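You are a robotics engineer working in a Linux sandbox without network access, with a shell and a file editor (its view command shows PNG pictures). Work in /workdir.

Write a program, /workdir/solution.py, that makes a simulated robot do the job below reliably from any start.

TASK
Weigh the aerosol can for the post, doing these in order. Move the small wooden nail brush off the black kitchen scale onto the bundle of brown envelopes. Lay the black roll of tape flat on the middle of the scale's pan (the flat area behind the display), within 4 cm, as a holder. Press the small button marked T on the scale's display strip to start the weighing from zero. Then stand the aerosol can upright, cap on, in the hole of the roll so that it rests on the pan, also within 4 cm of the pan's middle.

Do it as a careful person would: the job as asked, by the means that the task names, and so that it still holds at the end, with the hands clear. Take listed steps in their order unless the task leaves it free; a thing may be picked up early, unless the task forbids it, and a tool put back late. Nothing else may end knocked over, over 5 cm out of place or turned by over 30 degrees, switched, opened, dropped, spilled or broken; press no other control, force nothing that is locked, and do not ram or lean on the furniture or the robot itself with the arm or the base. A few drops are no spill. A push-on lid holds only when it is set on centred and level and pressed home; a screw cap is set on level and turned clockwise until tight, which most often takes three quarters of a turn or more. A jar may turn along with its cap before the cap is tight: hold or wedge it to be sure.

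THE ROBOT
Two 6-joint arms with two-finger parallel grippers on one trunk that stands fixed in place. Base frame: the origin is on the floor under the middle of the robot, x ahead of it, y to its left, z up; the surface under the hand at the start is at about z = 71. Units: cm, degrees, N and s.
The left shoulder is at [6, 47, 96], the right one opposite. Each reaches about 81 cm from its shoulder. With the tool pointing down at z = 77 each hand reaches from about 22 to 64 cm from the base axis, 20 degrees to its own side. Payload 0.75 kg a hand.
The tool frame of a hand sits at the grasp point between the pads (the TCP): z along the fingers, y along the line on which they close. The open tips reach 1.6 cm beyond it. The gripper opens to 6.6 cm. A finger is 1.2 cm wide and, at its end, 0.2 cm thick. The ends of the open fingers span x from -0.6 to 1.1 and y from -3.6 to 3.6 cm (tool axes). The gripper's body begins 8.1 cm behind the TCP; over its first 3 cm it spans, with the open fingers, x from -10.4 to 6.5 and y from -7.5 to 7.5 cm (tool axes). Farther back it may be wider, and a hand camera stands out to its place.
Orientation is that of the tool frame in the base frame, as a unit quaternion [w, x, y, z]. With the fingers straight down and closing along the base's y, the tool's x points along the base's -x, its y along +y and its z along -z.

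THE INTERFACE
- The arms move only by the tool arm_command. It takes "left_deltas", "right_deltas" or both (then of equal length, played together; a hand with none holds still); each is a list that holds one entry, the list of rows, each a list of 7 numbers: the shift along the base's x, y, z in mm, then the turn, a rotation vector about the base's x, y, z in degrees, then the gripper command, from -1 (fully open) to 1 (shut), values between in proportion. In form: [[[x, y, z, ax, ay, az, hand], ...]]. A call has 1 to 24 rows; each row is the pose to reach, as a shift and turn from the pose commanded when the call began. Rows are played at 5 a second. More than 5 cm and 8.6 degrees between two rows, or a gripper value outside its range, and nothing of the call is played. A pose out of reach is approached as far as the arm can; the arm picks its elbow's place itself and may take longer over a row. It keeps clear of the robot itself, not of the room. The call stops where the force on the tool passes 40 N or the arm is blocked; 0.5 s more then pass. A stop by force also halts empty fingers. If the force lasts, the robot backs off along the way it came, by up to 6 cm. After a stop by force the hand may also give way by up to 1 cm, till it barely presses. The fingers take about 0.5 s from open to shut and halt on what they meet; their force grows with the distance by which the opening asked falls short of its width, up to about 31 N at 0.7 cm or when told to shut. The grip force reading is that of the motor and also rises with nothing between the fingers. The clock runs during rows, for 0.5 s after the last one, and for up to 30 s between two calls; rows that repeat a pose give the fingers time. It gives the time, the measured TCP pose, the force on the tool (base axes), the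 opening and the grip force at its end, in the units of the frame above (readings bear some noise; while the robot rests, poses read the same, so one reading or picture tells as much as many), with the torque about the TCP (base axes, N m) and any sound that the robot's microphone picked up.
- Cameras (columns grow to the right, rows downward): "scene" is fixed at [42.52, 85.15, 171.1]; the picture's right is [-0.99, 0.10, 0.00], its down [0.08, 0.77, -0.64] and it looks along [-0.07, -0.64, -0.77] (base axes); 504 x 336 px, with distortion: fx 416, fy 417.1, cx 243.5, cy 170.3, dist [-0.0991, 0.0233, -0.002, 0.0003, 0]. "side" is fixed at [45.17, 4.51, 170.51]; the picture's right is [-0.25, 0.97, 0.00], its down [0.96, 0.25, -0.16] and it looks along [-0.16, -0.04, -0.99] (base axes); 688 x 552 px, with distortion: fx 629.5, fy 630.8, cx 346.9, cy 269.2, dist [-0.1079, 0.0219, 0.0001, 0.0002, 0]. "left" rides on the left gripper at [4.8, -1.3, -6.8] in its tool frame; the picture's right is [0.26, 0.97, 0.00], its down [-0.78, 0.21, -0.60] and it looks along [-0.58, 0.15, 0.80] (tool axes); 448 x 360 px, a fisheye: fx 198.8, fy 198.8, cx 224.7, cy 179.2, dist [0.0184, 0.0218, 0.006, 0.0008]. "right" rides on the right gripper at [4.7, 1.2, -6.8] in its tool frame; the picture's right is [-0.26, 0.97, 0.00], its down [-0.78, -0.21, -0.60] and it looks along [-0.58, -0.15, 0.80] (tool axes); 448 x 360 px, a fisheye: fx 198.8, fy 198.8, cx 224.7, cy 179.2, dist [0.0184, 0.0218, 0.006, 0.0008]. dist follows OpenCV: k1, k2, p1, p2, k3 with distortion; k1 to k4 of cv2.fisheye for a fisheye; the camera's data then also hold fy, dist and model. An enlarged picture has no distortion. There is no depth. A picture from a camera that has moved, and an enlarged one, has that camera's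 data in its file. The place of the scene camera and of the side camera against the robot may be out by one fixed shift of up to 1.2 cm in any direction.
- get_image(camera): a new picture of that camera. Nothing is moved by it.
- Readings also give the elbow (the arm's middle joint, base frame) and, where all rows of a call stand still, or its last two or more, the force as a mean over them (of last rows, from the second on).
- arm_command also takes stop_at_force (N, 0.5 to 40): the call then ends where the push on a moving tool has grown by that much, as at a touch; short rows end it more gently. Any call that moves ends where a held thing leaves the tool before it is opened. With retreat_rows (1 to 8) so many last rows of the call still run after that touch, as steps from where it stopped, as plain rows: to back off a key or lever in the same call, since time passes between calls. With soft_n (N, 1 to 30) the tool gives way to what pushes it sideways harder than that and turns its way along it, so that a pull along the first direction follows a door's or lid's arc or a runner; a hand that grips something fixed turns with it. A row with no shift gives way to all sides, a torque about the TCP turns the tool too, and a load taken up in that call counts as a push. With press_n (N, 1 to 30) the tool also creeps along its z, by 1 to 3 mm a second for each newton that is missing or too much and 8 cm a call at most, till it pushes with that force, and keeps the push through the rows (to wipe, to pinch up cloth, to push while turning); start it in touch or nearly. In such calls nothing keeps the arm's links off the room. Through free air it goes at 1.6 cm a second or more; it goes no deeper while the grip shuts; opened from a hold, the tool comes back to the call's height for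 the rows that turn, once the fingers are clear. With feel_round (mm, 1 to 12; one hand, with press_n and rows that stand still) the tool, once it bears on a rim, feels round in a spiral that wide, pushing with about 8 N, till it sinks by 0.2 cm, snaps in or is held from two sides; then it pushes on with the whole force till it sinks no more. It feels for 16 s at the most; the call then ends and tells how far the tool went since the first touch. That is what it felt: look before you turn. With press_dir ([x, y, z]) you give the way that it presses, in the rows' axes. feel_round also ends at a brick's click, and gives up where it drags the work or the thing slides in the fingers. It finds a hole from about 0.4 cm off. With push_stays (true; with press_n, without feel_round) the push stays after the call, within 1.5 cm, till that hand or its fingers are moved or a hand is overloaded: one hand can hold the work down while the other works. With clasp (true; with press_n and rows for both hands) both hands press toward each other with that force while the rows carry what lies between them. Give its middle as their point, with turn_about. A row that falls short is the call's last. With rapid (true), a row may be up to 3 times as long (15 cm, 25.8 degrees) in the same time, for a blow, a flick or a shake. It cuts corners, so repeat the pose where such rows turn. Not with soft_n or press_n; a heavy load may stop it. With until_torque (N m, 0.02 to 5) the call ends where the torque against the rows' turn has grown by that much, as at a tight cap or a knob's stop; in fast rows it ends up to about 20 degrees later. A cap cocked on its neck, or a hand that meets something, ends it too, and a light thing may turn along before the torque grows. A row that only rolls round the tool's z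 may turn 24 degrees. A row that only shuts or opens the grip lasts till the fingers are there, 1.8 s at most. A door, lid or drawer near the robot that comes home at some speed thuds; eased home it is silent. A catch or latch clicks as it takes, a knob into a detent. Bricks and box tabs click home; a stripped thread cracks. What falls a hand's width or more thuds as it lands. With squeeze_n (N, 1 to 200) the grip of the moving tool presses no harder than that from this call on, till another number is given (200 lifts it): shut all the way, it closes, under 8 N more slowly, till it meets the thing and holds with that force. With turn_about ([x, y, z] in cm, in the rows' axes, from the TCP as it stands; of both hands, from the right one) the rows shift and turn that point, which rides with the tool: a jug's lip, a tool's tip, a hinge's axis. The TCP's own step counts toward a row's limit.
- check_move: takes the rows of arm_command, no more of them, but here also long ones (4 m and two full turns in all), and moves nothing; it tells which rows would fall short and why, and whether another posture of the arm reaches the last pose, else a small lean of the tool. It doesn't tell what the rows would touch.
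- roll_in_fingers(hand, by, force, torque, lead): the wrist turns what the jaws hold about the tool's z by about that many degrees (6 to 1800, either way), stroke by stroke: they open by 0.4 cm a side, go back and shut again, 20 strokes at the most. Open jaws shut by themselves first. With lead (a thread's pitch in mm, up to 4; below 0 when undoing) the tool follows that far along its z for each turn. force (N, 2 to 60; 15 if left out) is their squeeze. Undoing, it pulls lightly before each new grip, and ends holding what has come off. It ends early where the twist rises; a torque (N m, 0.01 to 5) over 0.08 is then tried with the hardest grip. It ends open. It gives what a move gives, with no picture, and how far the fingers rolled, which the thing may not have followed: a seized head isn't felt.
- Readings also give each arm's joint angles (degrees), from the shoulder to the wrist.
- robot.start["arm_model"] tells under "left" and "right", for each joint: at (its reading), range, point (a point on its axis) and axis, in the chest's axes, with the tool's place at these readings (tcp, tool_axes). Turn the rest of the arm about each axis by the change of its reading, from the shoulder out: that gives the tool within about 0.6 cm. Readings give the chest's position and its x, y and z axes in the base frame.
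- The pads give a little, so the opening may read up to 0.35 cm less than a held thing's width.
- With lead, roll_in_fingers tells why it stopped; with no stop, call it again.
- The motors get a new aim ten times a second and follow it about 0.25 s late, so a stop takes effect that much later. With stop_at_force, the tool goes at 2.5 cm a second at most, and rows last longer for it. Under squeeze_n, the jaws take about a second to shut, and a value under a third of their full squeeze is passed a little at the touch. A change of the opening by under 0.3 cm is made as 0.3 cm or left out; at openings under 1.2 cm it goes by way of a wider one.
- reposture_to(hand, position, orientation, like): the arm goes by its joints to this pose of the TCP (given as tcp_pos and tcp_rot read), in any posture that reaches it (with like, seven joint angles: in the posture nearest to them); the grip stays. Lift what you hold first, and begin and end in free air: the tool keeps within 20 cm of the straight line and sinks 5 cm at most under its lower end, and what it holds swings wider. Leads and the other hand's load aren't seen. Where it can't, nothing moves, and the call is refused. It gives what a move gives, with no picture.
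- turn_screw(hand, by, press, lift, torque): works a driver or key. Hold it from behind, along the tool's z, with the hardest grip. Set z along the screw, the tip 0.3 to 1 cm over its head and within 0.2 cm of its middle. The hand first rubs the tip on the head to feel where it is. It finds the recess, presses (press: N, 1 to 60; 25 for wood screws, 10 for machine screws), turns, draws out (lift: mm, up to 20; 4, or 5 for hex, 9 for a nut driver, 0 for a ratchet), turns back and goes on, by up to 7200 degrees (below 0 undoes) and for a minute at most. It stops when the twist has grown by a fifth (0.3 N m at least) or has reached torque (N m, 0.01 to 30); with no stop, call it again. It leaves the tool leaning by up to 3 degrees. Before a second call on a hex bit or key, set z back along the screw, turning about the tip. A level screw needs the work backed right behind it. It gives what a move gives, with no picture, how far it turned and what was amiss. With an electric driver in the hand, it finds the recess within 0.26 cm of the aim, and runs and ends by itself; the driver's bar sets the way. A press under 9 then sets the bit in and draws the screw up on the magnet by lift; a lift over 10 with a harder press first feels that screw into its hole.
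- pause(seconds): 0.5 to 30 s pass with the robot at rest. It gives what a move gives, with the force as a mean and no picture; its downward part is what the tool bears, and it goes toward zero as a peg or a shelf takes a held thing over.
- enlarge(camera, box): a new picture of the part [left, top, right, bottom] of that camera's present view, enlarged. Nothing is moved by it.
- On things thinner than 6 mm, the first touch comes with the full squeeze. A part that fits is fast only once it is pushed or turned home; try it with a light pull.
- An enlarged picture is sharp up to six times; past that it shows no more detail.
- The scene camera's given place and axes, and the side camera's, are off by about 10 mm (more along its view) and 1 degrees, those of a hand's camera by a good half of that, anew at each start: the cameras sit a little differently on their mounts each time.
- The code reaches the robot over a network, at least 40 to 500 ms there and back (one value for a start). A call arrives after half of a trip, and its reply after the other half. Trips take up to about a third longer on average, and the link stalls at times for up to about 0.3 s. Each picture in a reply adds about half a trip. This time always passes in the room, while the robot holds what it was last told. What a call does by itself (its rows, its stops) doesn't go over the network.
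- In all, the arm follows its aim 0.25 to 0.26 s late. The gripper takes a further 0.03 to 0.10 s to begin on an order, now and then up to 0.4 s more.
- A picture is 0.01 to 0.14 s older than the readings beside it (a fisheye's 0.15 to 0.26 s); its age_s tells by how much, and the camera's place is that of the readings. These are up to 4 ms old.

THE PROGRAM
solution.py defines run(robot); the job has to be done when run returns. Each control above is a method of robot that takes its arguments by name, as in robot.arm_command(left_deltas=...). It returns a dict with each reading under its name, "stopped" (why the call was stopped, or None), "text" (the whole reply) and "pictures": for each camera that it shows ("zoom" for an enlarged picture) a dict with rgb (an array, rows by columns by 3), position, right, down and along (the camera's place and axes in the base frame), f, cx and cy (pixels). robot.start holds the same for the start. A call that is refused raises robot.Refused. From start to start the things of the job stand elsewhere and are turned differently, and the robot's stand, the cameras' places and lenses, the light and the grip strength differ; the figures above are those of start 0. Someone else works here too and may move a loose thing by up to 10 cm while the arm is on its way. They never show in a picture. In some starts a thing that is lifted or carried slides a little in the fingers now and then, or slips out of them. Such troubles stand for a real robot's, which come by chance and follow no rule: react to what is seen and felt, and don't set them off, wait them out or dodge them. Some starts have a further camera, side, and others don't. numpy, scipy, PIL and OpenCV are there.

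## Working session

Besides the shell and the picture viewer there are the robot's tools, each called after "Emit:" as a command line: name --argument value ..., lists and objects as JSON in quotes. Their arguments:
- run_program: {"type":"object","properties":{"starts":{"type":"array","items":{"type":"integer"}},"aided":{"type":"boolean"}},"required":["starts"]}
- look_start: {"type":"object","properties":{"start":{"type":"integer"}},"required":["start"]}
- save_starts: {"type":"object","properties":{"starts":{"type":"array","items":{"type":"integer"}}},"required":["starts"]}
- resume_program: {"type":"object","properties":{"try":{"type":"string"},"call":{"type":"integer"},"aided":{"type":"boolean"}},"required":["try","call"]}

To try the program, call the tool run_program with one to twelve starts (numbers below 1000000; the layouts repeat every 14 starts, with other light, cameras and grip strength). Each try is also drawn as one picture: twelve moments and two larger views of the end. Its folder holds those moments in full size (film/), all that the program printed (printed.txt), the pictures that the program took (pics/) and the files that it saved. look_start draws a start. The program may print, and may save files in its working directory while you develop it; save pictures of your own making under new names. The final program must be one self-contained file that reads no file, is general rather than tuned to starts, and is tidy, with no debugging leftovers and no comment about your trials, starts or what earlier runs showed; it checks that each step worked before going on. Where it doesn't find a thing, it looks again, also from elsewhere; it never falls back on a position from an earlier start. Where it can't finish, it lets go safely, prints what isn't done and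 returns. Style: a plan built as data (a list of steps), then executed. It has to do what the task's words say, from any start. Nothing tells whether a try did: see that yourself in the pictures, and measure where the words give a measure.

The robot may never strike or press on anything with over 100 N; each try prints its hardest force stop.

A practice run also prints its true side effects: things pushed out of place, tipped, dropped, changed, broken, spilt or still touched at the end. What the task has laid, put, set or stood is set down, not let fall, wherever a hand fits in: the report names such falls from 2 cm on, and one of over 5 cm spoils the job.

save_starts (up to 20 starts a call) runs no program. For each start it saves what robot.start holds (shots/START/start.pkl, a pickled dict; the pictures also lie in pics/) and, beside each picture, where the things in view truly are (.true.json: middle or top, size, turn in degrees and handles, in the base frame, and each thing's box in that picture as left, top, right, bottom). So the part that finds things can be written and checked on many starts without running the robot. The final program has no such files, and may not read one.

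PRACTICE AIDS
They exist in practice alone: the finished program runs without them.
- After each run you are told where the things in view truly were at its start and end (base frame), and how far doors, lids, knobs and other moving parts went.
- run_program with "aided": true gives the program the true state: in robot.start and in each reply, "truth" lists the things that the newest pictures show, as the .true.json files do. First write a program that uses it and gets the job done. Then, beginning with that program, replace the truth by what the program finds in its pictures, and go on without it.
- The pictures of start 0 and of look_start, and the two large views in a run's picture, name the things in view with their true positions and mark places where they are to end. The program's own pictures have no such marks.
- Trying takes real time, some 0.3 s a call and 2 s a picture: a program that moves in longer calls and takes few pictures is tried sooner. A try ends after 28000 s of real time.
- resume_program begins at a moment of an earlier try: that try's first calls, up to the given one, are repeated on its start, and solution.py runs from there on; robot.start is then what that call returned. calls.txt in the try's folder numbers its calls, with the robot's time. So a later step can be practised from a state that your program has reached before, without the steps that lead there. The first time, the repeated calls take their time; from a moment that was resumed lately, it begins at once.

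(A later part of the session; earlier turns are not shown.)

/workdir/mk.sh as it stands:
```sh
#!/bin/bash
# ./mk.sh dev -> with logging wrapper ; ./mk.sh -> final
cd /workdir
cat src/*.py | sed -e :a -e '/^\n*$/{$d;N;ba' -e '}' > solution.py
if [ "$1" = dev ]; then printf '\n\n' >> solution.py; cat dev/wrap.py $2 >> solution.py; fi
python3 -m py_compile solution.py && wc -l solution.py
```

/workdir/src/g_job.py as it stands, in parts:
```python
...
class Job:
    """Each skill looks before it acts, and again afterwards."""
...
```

```bash
cd /workdir; cat src/g_job.py; cat dev/wrap.py
```

```text
# ---------------------------------------------------------------- the robot's skills

TIP = 1.6               # the fingers' ends beyond the grasp point
FINGER_BOX = [90, 70, 350, 250]
HIGH = TABLE + CAN_TOP + 5
SEARCH_SPOTS = [(x, y, TABLE) for y in (-22, 0, 22, -42, 42) for x in (36, 58)]

# onto, spot, tolerance: where a thing goes; stops: how far short of it the hand halts to look;
# widths: the openings that show it held; lifts: the heights at which it halts on its way down.
Cargo = namedtuple("Cargo", "onto spot tolerance stops widths lifts")
CARGO = {
    "brush": Cargo("bundle", (0, 0, BUNDLE_TOP), 3.5, (7.5, 4.0, 0), (2.6, 4.3), (3.4, 1.2)),
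    "tape": Cargo("scale", PAN, 2.0, (7.5, 4.0, 0), (1.3, 3.4), (3.4, 1.2)),
    "can": Cargo("tape", (0, 0, 0), 1.6, (9.5, 5.5, 2.8, 0), (5.0, 6.1), (7.8, 5.9, 3.2, 1.2)),
}
LEEWAY = (0.4, 0.2, 0.4)        # how nearly the hand has to hit a pose, along its own axes


def grasps(name):
    """Tool poses in a thing's frame that grip it, and how much each is disliked."""
    if name == "brush":
        options = [(pose((0, 0, 2.6), attitude(heading, pitch) @ turn((tilt, 0, 0))),
                    ((pitch - 90) / 30) ** 2 + (tilt / 5) ** 2)
                   for heading in (0, 180) for pitch in range(40, 141, 10) for tilt in (-12, 0, 12)]
    elif name == "tape":
        options = [(backed(pose(4.78 * level(angle) + 3.8 * UP, attitude(angle + side, pitch)), -0.6),
                    ((pitch - 90) / 22) ** 2)
                   for angle in range(0, 360, 15) for side in (-90, 90) for pitch in range(48, 91, 6)]
    else:
        options = [(pose((0, 0, 11.5), attitude(heading, pitch)), ((pitch - 16) / 10) ** 2)
                   for heading in range(0, 360, 6) for pitch in (4, 10, 16, 22)]
    return tuple(np.array(column) for column in zip(*options))


def upright(frame):
    """The frame turned the shortest way till its z points up."""
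    return moved(frame, twist=unit(np.cross(frame[:3, 2], UP)) * between(frame[:3, 2], UP))


def placings(spot, held):
    """Tool poses that stand a thing, held like this, on a spot, turned every way."""
    return np.array([flat_pose(*spot, yaw) for yaw in range(0, 360, 10)]) @ inverse(held)


def display_shows_zero(view, scale):
    """Whether the display holds just two signs, of which the first is a tall ring: 0 g."""
    xs, ys = np.meshgrid(np.arange(-2.7, 2.7, 0.03), np.arange(-1.0, 1.0, 0.03))
    patch = sample(view.rgb[:, :, 1], view.project(to_base(scale, np.stack([xs, ys, 0 * xs], -1) + DISPLAY)))
    patch = cv2.GaussianBlur(patch, (0, 0), 1.0)
    ink = (patch < np.percentile(patch, (3, 70)).mean()).astype(np.uint8)
    signs, holes = ([box for box in cv2.connectedComponentsWithStats(mask)[2][1:] if 40 < box[4] < mask.size / 2]
                    for mask in (ink, 1 - ink))
    return len(signs) == 2 and len(holes) == 2 and min(holes, key=lambda box: box[0])[3] * 0.03 > 0.6


class Job:
    """Each skill looks before it acts, and again afterwards."""

    def __init__(self, robot):
        self.robot, self.world = robot, World(robot.start)
        self.hands = {name: Hand(robot, self.world, name) for name in HANDS}
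        self.lenses = {camera: View(picture) for camera, picture in robot.start["pictures"].items()}
        self.fixed = [camera for camera in FIXED_CAMERAS if camera in self.lenses]
        self.calibrated = self.tared = self.inspected = False

    # ---- seeing

    def take(self, camera, box=None):
        """A new picture, whole or of a part."""
        if box is None:
            view = View(self.robot.get_image(camera=camera)["pictures"][camera])
        else:
            view = View(self.robot.enlarge(camera=camera, box=box)["pictures"]["zoom"])
        view.pose = self.world.eye(camera, view)
        if camera in HANDS:
            mask_fingers(view, self.world.tool(camera), self.world.openings[camera])
        return view

    def box_round(self, camera, middle, radius):
        """The part of a camera's picture that shows a ball."""
        view = self.lenses[camera]
        view.pose = self.world.eye(camera, view)
        half = np.clip(radius * view.picture["f"] / np.linalg.norm(middle - view.pose[:3, 3]), 28, 160)
        pixel = np.clip(view.project(middle), half, np.array(view.rgb.shape[1::-1]) - half)
        return [int(value) for value in (*(pixel - half), *(pixel + half))]

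    def look(self, *cameras, at=None):
        """Bring the known things up to date; tell of each whether it is seen, missed or hidden."""
        verdicts = dict.fromkeys(SHAPES)
        for camera in cameras:
            close = at is not None and camera in self.fixed
            view = self.take(camera, self.box_round(camera, at, 17) if close else None)
            for name in filter(self.world.frames.__contains__, SHAPES):
                seen = self.world.observe(name, camera, view)
                if seen is not None and not verdicts[name]:
                    verdicts[name] = seen
        return verdicts

    def survey(self):
        """Make sure that all things are where they are believed to be."""
        for name, seen in self.look(*self.fixed).items():
            if name not in self.world.frames or (seen is False and name not in self.world.holders):
                self.find(name)

    def view_from(self, hand, points, distances=(17, 22, 28), lowest=TABLE):
        """Bring a hand's camera to where it sees these points; tell whether there is such a place."""
        eye, middle = self.world.mounts[hand.name][:3, 3], np.mean(points, 0)
        options = [(distance, heading, pitch) for distance in distances
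                   for heading in range(-180, 180, 15) for pitch in range(35, 96, 10)]
        tools = np.array([pose(middle, attitude(heading, pitch)) @ pose(-eye - distance * unit((-0.15, 0, 1)))
                          for distance, heading, pitch in options])
        postures, costs = hand.rate(tools, hand.balls(), margin=5.0)
        costs += [(distance - distances[0]) / 6 + excess(60 - pitch, 25) for distance, _, pitch in options]
        costs += np.abs(postures - hand.joints).max(1) / 100 + 3 * (postures[:, 4] * hand.joints[4] < 0)
        costs += 100 * (tools[:, 2, 3] < lowest)
        best = np.argsort(costs)[:60]
        hidden = [1 - self.world.in_sight(points, to_base(tools[i], eye), (hand.name,)).mean() for i in best]
        choice = best[np.argmin(costs[best] + 12 * np.array(hidden))]
        if costs[choice] < 100:
            hand.travel(postures[choice])
        return costs[choice] < 100

    def spot_from_above(self, name, spot):
        """Look for a thing round a spot with the nearer free hand."""
        free = [hand for hand in self.hands.values() if not hand.load]
        hand = min(free, key=lambda one: apart(self.world.shoulders[one.name], spot))
        if len(free) == 2:
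            self.hands[other_hand(hand.name)].park()
        hand.open_to(WIDE)
        points = (spot[0], spot[1], TABLE + 5) + circle(7, 8)[0]
        return self.view_from(hand, points, (28, 34, 40), HIGH) and self.world.observe(name, hand.name, self.take(hand.name))

    def find(self, name):
        """Look for a thing where it was, then everywhere, with every camera."""
        def fixed_cameras_show_it():
            return any(self.world.observe(name, camera, self.take(camera)) for camera in self.fixed)

        if name in self.world.frames and fixed_cameras_show_it():
            return
        for hand in self.hands.values():
            if not hand.load:
                hand.park()
        if name in self.world.frames:
            if fixed_cameras_show_it() or self.spot_from_above(name, self.world.pose(name)[:3, 3]):
                return
            self.world.forget(name)
        if not fixed_cameras_show_it() and not any(self.spot_from_above(name, spot) for spot in SEARCH_SPOTS):
            raise Trouble(f"the {name} is nowhere to be seen")

    # ---- getting ready

    def calibrate(self, hand):
        """Find where the hand's camera sits against its fingers."""
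        views, openings = [], []
        for opening in (0, WIDE / 2, WIDE):
            hand.open_to(opening)
            views.append(self.take(hand.name, FINGER_BOX))
            views[-1].pose = self.world.mounts[hand.name]
            openings.append(hand.opening)
        self.world.mounts[hand.name] = moved(self.world.mounts[hand.name], mount_shift(views, openings))

    def prepare(self):
        if not self.calibrated:
            for hand in self.hands.values():
                inward = unit((self.world.shoulders[hand.name] - hand.tool[:3, 3]) * (1, 1, 0))
                hand.glide(moved(hand.tool, 4 * inward + UP * max(0, 104 - hand.tool[2, 3])), 3.0)
                hand.park()
                self.calibrate(hand)
            self.calibrated = True
        views = {camera: self.take(camera) for camera in self.fixed}
        for name in SHAPES:
            for camera, view in views.items():
                self.world.observe(name, camera, view)
            if name not in self.world.frames:
                self.find(name)
        self.look(*HANDS)

    def ready(self):
        return self.calibrated and all(name in self.world.frames for name in SHAPES)

    # ---- reaching

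    def close_in(self, name, options, dislike, stops, opening):
        """Bring a hand to the best of some tool poses in a thing's frame, by stops at which it looks."""
        for misses in range(6):
            self.survey()
            tools, choices = self.world.pose(name) @ options, []
            for hand in self.hands.values():
                postures, costs = hand.rate(backed(tools, stops[0]))
                final, final_costs = hand.rate(tools, ignore=(name,), margin=2.0)
                costs = costs / 3 + final_costs + 100 * (costs > 100) + 100 * (postures[:, 4] * final[:, 4] < 0)
                costs += dislike(hand, costs < 100, final[:, 4]) + np.abs(postures - hand.joints).max(1) / 150
                choices.append((costs.min(), hand, postures[costs.argmin()], options[costs.argmin()]))
            cost, hand, posture, option = min(choices, key=lambda choice: choice[0])
            if cost > 100:
                raise Trouble(f"no hand reaches the {name}")
            self.hands[other_hand(hand.name)].park()
            hand.open_to(opening)
            hand.travel(posture)
            if self.follow_in(hand, name, option, stops):
                return hand, option
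            if misses % 2:
                self.world.reset(hand.name, ARM_DOUBT)
        raise Trouble(f"the {name} isn't where it is looked for")

    def follow_in(self, hand, name, option, stops):
        """Approach a thing stop by stop; back off and tell False if it has moved or can't be seen."""
        for index, back in enumerate(stops):
            planned = self.world.pose(name) @ option
            if index:
                hand.settle(backed(planned, back), LEEWAY)
            else:
                self.look(*self.fixed)
            seen = self.look(hand.name)[name]
            shift, twist = change(planned, self.world.pose(name) @ option)
            if seen is False or np.linalg.norm(shift) > 2.5 or np.linalg.norm(twist) > 12 or not (seen or index):
                if index:
                    hand.glide(backed(hand.tool, stops[0] - back))
                if not seen:
                    self.find(name)
                return False
            hand.settle(backed(self.world.pose(name) @ option, back), np.multiply(LEEWAY, 1.5 if index else 5))
        return True

    # ---- carrying

    def goal(self, name):
        return to_base(self.world.pose(CARGO[name].onto), CARGO[name].spot)

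    def rise(self, name):
        """The way straight up from where a thing is to the height at which it is carried."""
        return UP * max(0, self.goal(name)[2] + CARGO[name].lifts[0] - self.world.pose(name)[2, 3])

    def pick(self, name):
        options, awkward = grasps(name)

        def dislike(hand, feasible, bends):
            """How awkward each grip is in itself, when lifted, and at its best at the thing's goal."""
            costs, grips, bends = awkward + 100, options[feasible], bends[feasible]
            if len(grips):
                lifted = hand.rate(moved(self.world.pose(name), self.rise(name)) @ grips, ignore=(name,), bends=bends)
                tools = np.concatenate([placings(self.goal(name), inverse(grip)) for grip in grips])
                onward = hand.rate(tools, ignore=(name, CARGO[name].onto), margin=2.0,
                                   bends=np.repeat(bends, len(tools) // len(grips)))
                costs[feasible] += lifted[1] / 2 + onward[1].reshape(len(grips), -1).min(1) - 100
            return costs

        hand, _ = self.close_in(name, options, dislike, CARGO[name].stops, WIDE)
        self.world.put(name, self.world.pose(name), six(0.4, 4), hand.name)
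        hand.open_to(0)
        self.check_grip(hand)
        hand.glide(moved(hand.tool, self.rise(name)), 1.0)
        self.check_grip(hand)
        return hand

    def holds(self, hand):
        low, high = CARGO[hand.load].widths
        return low < hand.opening < high

    def check_grip(self, hand):
        if not self.holds(hand):
            raise Trouble(f"the {hand.load} isn't held")

    def aim(self, hand, place):
        """The tool pose that has the held thing upright with its foot at a place; and that foot in the tool."""
        thing = self.world.pose(hand.load)
        held = inverse(hand.tool) @ thing
        return pose(place, upright(thing)[:3, :3]) @ inverse(held), held[:3, 3]

    def carry(self, hand, spot):
        """Bring the held thing over a spot."""
        name = hand.load
        tools, ignore = placings(spot, inverse(hand.tool) @ self.world.pose(name)), (CARGO[name].onto,)
        postures, costs = hand.rate(pose(CARGO[name].lifts[0] * UP) @ tools, PALM_BALLS, ignore, 2.0, hand.joints[4])
        final, final_costs = hand.rate(tools, PALM_BALLS, ignore, 2.0, hand.joints[4])
        costs += final_costs + np.abs(postures - hand.joints).max(1) / 60 + 100 * (postures[:, 4] * final[:, 4] < 0)
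        if costs.min() > 100:
            raise Trouble(f"the {hand.name} hand doesn't reach the place for the {name}")
        self.hands[other_hand(hand.name)].park()
        hand.travel(postures[costs.argmin()])
        self.check_grip(hand)

    def set_down(self, hand, spot_now):
        """Lower the held thing, stop by stop, onto a spot that is kept in view, and let go."""
        name, watcher, spot = hand.load, self.hands[other_hand(hand.name)], spot_now()
        cameras, tolerance = [hand.name], CARGO[name].tolerance / 5
        self.carry(hand, spot)
        if name == "can":
            cameras += self.fixed
            if self.view_from(watcher, spot + circle(5, 8)[0] + UP * 7):
                cameras.append(watcher.name)
        for index, lift in enumerate(CARGO[name].lifts):
            for attempt in range(4):
                if index or attempt:
                    target, foot = self.aim(hand, spot_now() + lift * UP)
                    hand.glide(target, 1.0)
                    if self.world.pose(name)[2, 3] > spot_now()[2] + lift + 1.2:
                        raise Trouble(f"something is in the way of the {name}")
                    hand.settle(target, (0.4, tolerance, tolerance), foot)
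                self.look(*(camera for camera in cameras if camera in HANDS or not index + attempt), at=spot + UP * 12)
                self.check_grip(hand)
                if apart(spot_now(), spot) > 2.5:
                    raise Trouble(f"the place for the {name} has moved")
                if apart(self.world.pose(name)[:3, 3], spot_now()) < (1.5 * tolerance if index else 1.0):
                    break
        hand.glide(self.aim(hand, spot_now() - 0.3 * UP)[0], 0.5)
        self.release(hand)
        if not self.look(*cameras, at=spot + UP * 12)[name]:
            self.find(name)

    def release(self, hand):
        name = hand.load
        self.world.lay(name, self.world.pose(name), 1.0)
        hand.open_to(WIDE)
        hand.glide(backed(hand.tool, CARGO[name].stops[0]), 1.5)

    def put_aside(self, hand):
        """Stand the held thing on the nearest bare part of the table."""
        name, place = hand.load, self.world.pose(hand.load)[:3, 3]
        spots = np.array([(x, y, TABLE) for x in range(28, int(self.world.far_edge()) - 12, 2) for y in range(-40, 41, 2)])
        room = np.min([beside(spots, frame, body) for frame, body in self.world.bodies((name,))], 0)
        costs = np.linalg.norm(spots - place, axis=1) + 10 * excess(SHAPES[name].body[0] + 6 - room, 1)
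        costs += 0.5 * np.linalg.norm(spots - self.world.shoulders[hand.name], axis=1)
        self.set_down(hand, lambda: spots[costs.argmin()])

    def free_hands(self, keep=None):
        for hand in self.hands.values():
            if hand.load not in (None, keep):
                self.put_aside(hand)

    def move(self, name):
        self.free_hands(keep=name)
        self.inspected = False
        self.tared &= name != "tape"
        hand = self.hands[self.world.holders[name]] if name in self.world.holders else self.pick(name)
        self.survey()
        self.look(hand.name)
        if to_local(self.world.pose(name), hand.tool[:3, 3])[2] > CAP_FOOT - 1.2:
            self.put_aside(hand)
            raise Trouble(f"the {name} slid too far down in the fingers")
        self.set_down(hand, lambda: self.goal(name))

    def rests(self, name):
        """Whether a thing was last seen standing free on its spot."""
        if name in self.world.holders or not self.ready():
            return False
        frame, goal = self.world.pose(name), self.goal(name)
        return (apart(frame[:3, 3], goal) < CARGO[name].tolerance and abs(frame[2, 3] - goal[2]) < 1.0
                and between(frame[:3, 2], UP) < 8)

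    # ---- the scale

    def tare(self):
        self.free_hands()
        self.inspected = False
        options = [(heading, pitch) for heading in range(0, 360, 10) for pitch in range(60, 91, 6)]
        tools = np.array([backed(pose(BUTTON, attitude(*option)), TIP) for option in options])
        awkward = np.array([excess(90 - pitch, 15) for _, pitch in options])
        hand, option = self.close_in("scale", tools, lambda *_: awkward, (7.5, 3.0, 1.2), 0)
        for _ in range(4):      # each push that is held up adds to the force
            hand.glide(pose(-0.6 * UP) @ self.world.pose("scale") @ option, 0.5)
            if "click" in hand.heard:
                break
        hand.glide(backed(self.world.pose("scale") @ option, 8.0))
        hand.open_to(WIDE)
        self.view_from(hand, to_base(self.world.pose("scale"), border(3.2, 1.4, 0, 2)[0] + DISPLAY + 0.3 * UP))
        self.look(hand.name)
        view = self.take(hand.name, self.box_round(hand.name, to_base(self.world.pose("scale"), DISPLAY), 6))
        self.tared = display_shows_zero(view, self.world.pose("scale"))

    def is_tared(self):
        return self.tared

    # ---- ending

    def withdraw(self):
        self.free_hands()
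        for hand in self.hands.values():
            hand.park()
        self.survey()
        self.inspected = True

    def is_withdrawn(self):
        return self.inspected

    def recover(self):
        """After a trouble: open a hand that has lost its load, and get both hands into free air."""
        self.world.read(self.robot.pause(seconds=2))
        for hand in self.hands.values():
            name = hand.load
            if name and self.holds(hand):
                self.look(*self.fixed, hand.name)
                hand.glide(moved(hand.tool, self.rise(name)), 1.0)
            elif name:
                self.release(hand)
                self.find(name)
            elif self.world.clearance(hand.name, hand.joints, hand.balls())[0] < 1.5:
                hand.glide(backed(hand.tool, 7.5), 1.5)


# ---------------------------------------------------------------- the plan

Step = namedtuple("Step", "words act check about")
PLAN = [
    Step("find the things", Job.prepare, Job.ready, ()),
    Step("move the nail brush onto the envelopes", Job.move, Job.rests, ("brush",)),
    Step("lay the roll of tape on the middle of the pan", Job.move, Job.rests, ("tape",)),
    Step("press T to weigh from zero", Job.tare, Job.is_tared, ()),
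    Step("stand the can in the roll", Job.move, Job.rests, ("can",)),
    Step("take the hands away and look it all over", Job.withdraw, Job.is_withdrawn, ()),
]
TRIES = 6


def open_steps(job):
    return [step for step in PLAN if not step.check(job, *step.about)]


def attempt(job, act, *about):
    """Do one thing; after a trouble, get back into a safe state."""
    for action, arguments in ((act, about), (Job.recover, ()), (Job.recover, ())):
        try:
            return action(job, *arguments)
        except (Trouble, job.robot.Refused) as trouble:
            print("Trouble:", trouble)


def run(robot):
    """Work on the first step whose check fails, till none is left or one has used up its tries."""
    job, tries = Job(robot), dict.fromkeys(PLAN, TRIES)
    while open_steps(job) and tries[open_steps(job)[0]]:
        step = open_steps(job)[0]
        tries[step] -= 1
        attempt(job, step.act, *step.about)
    if open_steps(job):
        attempt(job, Job.withdraw)
    for step in open_steps(job):
        print("Not done:", step.words)


# ======== development wrapper (never part of the final program)
import pickle, time, traceback, os
np.set_printoptions(precision=2, suppress=True, linewidth=200)
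_NAMES = {'scale':'kitchen scale','bundle':'bundle of envelopes','brush':'nail brush','tape':'duct tape','can':'air freshener can'}
_MOVES=[]
_LOG, _PICS, _CALLS, _S = [], [], [], {'t':0,'truth':{},'fresh':set()}
def _say(*a): _LOG.append('%6.1f '%_S['t']+' '.join(str(x) for x in a))
class _Proxy:
    def __init__(s, r): s._r = r; s._note(r.start)
    def _note(s, r):
        _S['t'] = r.get('t', _S['t'])
        if r.get('truth'):
            _S['truth'].update({t['name']: t for t in r['truth']}); _S['fresh']={t['name'] for t in r['truth']}
    def __getattr__(s, n):
        f = getattr(s._r, n)
        if n in ('start','Refused'): return f
        def g(**kw):
            try: r = f(**kw)
            except s._r.Refused as e:
                _CALLS.append((n,kw,{'refused':str(e)})); _say('REFUSED', n, e); raise
            s._note(r); _CALLS.append((n, kw, {k: v for k, v in r.items() if k not in ('pictures','scene','side','left','right','zoom')}))
            if r.get('stopped'): _say('#%d'%len(_CALLS),'STOP', r['stopped'][:150])
            for l in r['text'].split('\n'):
                if l.startswith('heard'): _say('SOUND', l[:150])
            return r
        return g
def _wrap(cls, name, before=None, after=None):
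    f = getattr(cls, name)
    def g(self, *a, **k):
        if before: before(self, *a, **k)
        r = f(self, *a, **k)
        if after: after(self, r, *a, **k)
        return r
    setattr(cls, name, g)
def _terr(w, name):
    t = _S['truth'].get(_NAMES[name])
    if not t or name not in w.frames or _NAMES[name] not in _S['fresh']: return ''
    h = {'can':19.5}.get(name, SHAPES[name].body[2])
    return f"err {to_base(w.pose(name),(0,0,h/2))-t['centre']} tilt {between(w.pose(name)[:3,2],UP):.0f}/{t['tilt']}"
def _took(job, v, cam, box=None):
    _PICS.append(dict(cam=cam, box=box, pic=v.picture, call=len(_CALLS), t=_S['t'], world=pickle.dumps(job.world.__dict__), marks={}, truth=dict(_S['truth']))); v.index=len(_PICS)-1
def _sighted(w, r, name, cam, v):
    v.last = r
def _observed(w, r, name, cam, v):
    S = getattr(v,'last',[]); v.last=[]; i=getattr(v,'index',-1)
    if i>=0 and S: _PICS[i]['marks'][name]=(r,S[0].pixels,S[0].support/SHAPES[name].plain,S[0].seen)
    if r is not None or S: _say(f'  p{i} {cam} {name} {r}', ' '.join(f'{s.support/SHAPES[name].plain:.2f}/{s.seen:.2f}' for s in S[:1]), (w.pose(name)[:3,3] if name in w.frames else ''), _terr(w,name))
def _followed(h, r, postures, *a, **k):
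    goal=np.asarray(postures)[-1]; arm=h.world.arm(h.name); c=_CALLS[-1][2]
    _say(f'#{len(_CALLS)} {h.name} at',h.tool[:3,3],'miss',h.tool[:3,3]-arm.tool(goal)[:3,3],'dq',(h.joints-goal).round(1),'sl',np.sign(h.slack).astype(int),'q',h.joints.round().astype(int),'F',c.get(h.name+'_contact_force'),'op',h.opening)
    _MOVES.append((h.name,goal,h.joints,h.slack,len(_CALLS),h.load))
_wrap(Job,'take',after=_took); _wrap(World,'sightings',after=_sighted); _wrap(World,'observe',after=_observed); _wrap(Hand,'follow',after=_followed)
_wrap(World,'put',before=lambda w,n,f,d,holder=None:_say('   put',n,f[:3,3],holder or ''))
_wrap(Hand,'open_to',after=lambda h,r,o:_say(f'#{len(_CALLS)} {h.name} grip',o,h.opening,_CALLS[-1][2].get(h.name+'_finger_force')))
_wrap(Job,'calibrate',after=lambda j,r,h:_say('mount',h.name,j.world.mounts[h.name][:3,3]))
for _n in ('pick','set_down','find','view_from','close_in','recover','put_aside','release','survey','spot_from_above'):
    if hasattr(Job,_n): _wrap(Job,_n,before=lambda j,*a,_n=_n,**k:_say('==',_n,*[x if isinstance(x,str) else x.name for x in a if isinstance(x,(str,Hand))]))
_wrap(Hand,'flip_wrist',after=lambda h,r,p:_say('flip',h.name,h.joints))
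_at=attempt
def attempt(job,act,*about):
    _say('====',act.__name__,*about); return _at(job,act,*about)
_dz=display_shows_zero
def display_shows_zero(v,s):
    r=_dz(v,s); _say('DISPLAY',r,'p%d'%v.index); return r
_ti=Trouble.__init__
def _tinit(s,*a): _ti(s,*a); _say('TROUBLE',*a)
Trouble.__init__=_tinit
_run = run
def run(robot):
    t0=time.process_time()
    try: _run(_Proxy(robot))
    except Exception: _say(traceback.format_exc()); print(traceback.format_exc()[-200:])
    finally:
        open('log.txt','w').write('\n'.join(_LOG)+'\n'); pickle.dump(_PICS,open('pics.pkl','wb')); pickle.dump(_CALLS,open('calls.pkl','wb')); pickle.dump(_MOVES,open('moves.pkl','wb'))
        pickle.dump({k:v for k,v in robot.start.items()},open('start.pkl','wb'))
        print(f"t {_S['t']} cpu {time.process_time()-t0:.0f} calls {len(_CALLS)} pics {len(_PICS)} troubles {sum('TROUBLE' in l for l in _LOG)}")
```

```bash
cd /workdir; rm -rf /tmp/src_bak3; cp -r src /tmp/src_bak3
cat > dev/noside.py <<'E'
_ji0 = Job.__init__
def _ji(self, robot):
    _ji0(self, robot); self.fixed=['scene']
Job.__init__=_ji
E
./mk.sh dev dev/noside.py; cat dev/rep.py dev/lg.sh dev/ed.py dev/show.py dev/fake.py; ls runs | tail -5; df -h /workdir | tail -1
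```

```text
1520 solution.py
# compact batch report: step sequence, finds, troubles, biggest belief errors
import sys,glob,re,pickle
import numpy as np
for run in sorted(glob.glob('runs/'+sys.argv[1]+'*')):
    L=open(run+'/log.txt').read().split('\n'); seq=[]
    for l in L:
        w=l.split()
        if '====' in l: seq.append({'prepare':'P','tare':'T','withdraw':'W'}.get(w[2],w[-1][0]))
        elif '== find' in l: seq.append('f('+w[-1][:2]+')')
        elif '== survey' in l and seq and seq[-1]=='s': seq.append('s')
        elif '== spot_from' in l: seq.append('A')
        elif 'TROUBLE' in l: seq.append('!')
        elif ' flip ' in l: seq.append('~')
        elif 'DISPLAY False' in l: seq.append('D-')
    print(run[5:],' '.join(seq))
#!/bin/bash
# condensed log: dev/lg.sh RUN [from_t] [to_t]
awk -v a=${2:-0} -v b=${3:-99999} '$1+0>=a && $1+0<=b' /workdir/runs/$1/log.txt | sed -E 's/ +/ /g; s/\[ /[/g; s/ \]/]/g; s/ dq .* F / F /' | cut -c1-${W:-130}
def sub(f,a,b):
    s=open(f).read(); assert s.count(a)==1,(f,a,s.count(a)); open(f,'w').write(s.replace(a,b))
def span(f,a,b,new):
    s=open(f).read(); assert s.count(a)==1,(f,a,s.count(a)); i=s.index(a); j=s.index(b,i+1); open(f,'w').write(s[:i]+new+s[j:])
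S='src/b_shapes.py'; V='src/c_vision.py'; A='src/d_arm.py'; W='src/e_world.py'; H='src/f_hand.py'; J='src/g_job.py'
# python3 dev/show.py RUN i j k ... [-c cols] [-s scale]: montage of logged pictures with marks
exec(open('/workdir/dev/lib.py').read())
def show(run,ids,cols=3,scale=1.0,marks=True,out='/tmp/m.png'):
    P=pickle.load(open(f'/workdir/runs/{run}/pics.pkl','rb')); ims=[]
    for i in ids:
        p=P[i]; im=bright(p['pic']['rgb'])
        if marks:
            for k,(r,px,c,s) in p['marks'].items():
                for x,y in px: cv2.circle(im,(int(round(x)),int(round(y))),1,(0,255,0) if r else (0,0,255),-1)
        cv2.putText(im,f"{i} {p['cam']} {p['t']:.0f}s",(4,16),0,0.55,(0,255,255),1)
        f=min(448/im.shape[1],360/im.shape[0]); im=cv2.resize(im,None,fx=f,fy=f,interpolation=cv2.INTER_AREA if f<1 else cv2.INTER_CUBIC)
        ims.append(im)
    cv2.imwrite(out,mont(ims,cols,scale))
if __name__=='__main__':
    a=sys.argv[2:]; o={}
    for f,k,t in (('-c','cols',int),('-s','scale',float),('-m','marks',int)):
        if f in a: j=a.index(f); o[k]=t(a[j+1]); del a[j:j+2]
    show(sys.argv[1],[int(x) for x in a],**o)
# kinematic dry run without pictures: checks planning on all layouts
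exec(open('dev/lib.py').read())
class Fake:
    class Refused(Exception): pass
    def __init__(s,st): s.start=st; s.r={k:v for k,v in st.items() if k!='pictures'}; s.n=0
def dry(s,verbose=False,shift=None):
    st=pickle.load(open(f'shots/{s}/start.pkl','rb')); T={}
    for f in glob.glob(f'shots/{s}/pics/*.true.json'):
        for t in json.load(open(f))['things']: T[t['name']]=t
    TP=truth_poses(T); job=Job(Fake(st)); w=job.world; out=[]
    if shift: shift(TP)
    for n in SHAPES: w.lay(n,TP[n],1)
    def follow(h,postures,pace=0):
        path=dense([h.joints,*postures],2); a=w.arm(h.name)
        g=w.clearance(h.name,path,PALM_BALLS,(h.load,)); sp=np.linalg.norm(a.links(path)[2]-a.shoulder,axis=1)
        goal=np.array(postures[-1])
        h.heard='click'
        w.joints[h.name]=goal; out.append((g.min(),sp.max(),np.abs(path[:,4]).min()))
        if verbose: print('  ',h.name,len(postures),h.tool[:3,3],goal.round(),'gap %.1f span %.1f'%(g.min(),sp.max()),'top %.0f'%a.links(path)[0][:,2,3].max(),'pitch %.0f'%(between(h.tool[:3,2],UP)-90))
    def flip(h,p):
        if verbose: print('   flip',h.tool[:3,3],w.arm(h.name).tool(p)[:3,3])
        w.joints[h.name]=p
    def open_to(h,o): w.openings[h.name]=o if o else cur[0]
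    cur=[0]
    Hand.follow=follow; Hand.flip_wrist=flip; Hand.open_to=open_to; Job.look=lambda j,*c,at=None:{n:True for n in SHAPES}; Job.take=lambda *a:None
    globals()['display_shows_zero']=lambda *a:True
    res=''
    for h in job.hands.values(): h.park()
    for n,wd in (('brush',3.5),('tape',2),('tare',0),('can',5.6),('park',0)):
        cur[0]=wd; t=time.time(); out.clear()
        if verbose: print(n)
        try:
            if n=='tare': job.tare()
            elif n=='park': [h.park() for h in job.hands.values()]
            else: job.move(n)
            o=np.array(out); res+=f'| {n} gap {o[:,0].min():.1f} sp {o[:,1].max():.0f} q {o[:,2].min():.0f} {time.time()-t:.0f}s '
        except Trouble as e: res+=f'| {n} {e}'; break
    return res
if __name__=='__main__':
    for s in sys.argv[1:] or range(14): print(s,dry(s,len(sys.argv)==2))
014_start45
014_start46
014_start47
014_start48
014_start49
/dev/vda        252G  6.0G   76G   8% /
```

Emit:
run_program --starts '[2]' --aided true

```text
start 2: the program ran to its end; ended at 182 s after 116 calls; force stops 0; side effects: none; picture: runs/015_start2/film.png
truly, at the start (base frame, cm): nail brush middle [43.5, -3.1, 74.5], turned 95.0 degrees; bundle of envelopes middle [53.3, 22.5, 71.7], turned -109.0 degrees; duct tape middle [41.4, -29.4, 73.4], turned 97.0 degrees; kitchen scale pan top [48.8, 0.0, 72.8], turned -90.0 degrees; kitchen scale tare button middle [38.4, -5.5, 72.9], slid to -0.0 (shut 0.0, open 0.2); air freshener can middle [69.4, -17.2, 80.7], turned 128.0 degrees; kitchen scale middle [47.0, 0.0, 71.9], turned -90.0 degrees; lid middle [69.4, -17.2, 90.0], turned 128.0 degrees; front short carton flap middle [82.5, -27.1, 85.5], turned to -0.0 degrees (shut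 0.0, open 160.0)
truly, at the end (base frame, cm): nail brush middle [53.5, 22.4, 74.1], turned 130.0 degrees; bundle of envelopes middle [53.4, 22.5, 71.7], turned -109.0 degrees; duct tape middle [48.4, -0.3, 75.2], turned 60.0 degrees; kitchen scale pan top [48.8, 0.0, 72.8], turned -90.0 degrees; kitchen scale tare button middle [38.4, -5.5, 72.9], slid to -0.0 (shut 0.0, open 0.2); air freshener can middle [48.4, 0.0, 82.5], turned 153.0 degrees
truly, parts that move: kitchen scale tare button slides from 0 (shut) to 2 (open) mm: -0 at the start, -0 to 1.6 on the way, -0 at the end; front short carton flap turns from 0 (shut) to 160 (open) degrees: -0 at the start, -0 to -0 on the way, -0 at the end; shoe box lid turns from 0 (shut) to 165 (open) degrees: -0 at the start, -0 to -0 on the way, -0 at the end; left long carton flap turns from 0 (shut) to 160 (open) degrees: 0 at the start, 0 to 0 on the way, 0 at the end; right long carton flap turns from 0 (shut) to 160 (open) degrees: 0 at the start, 0 to 0 on the way, 0 at the end
t 181.3 cpu 19 calls 116 pics 57 troubles 0
```

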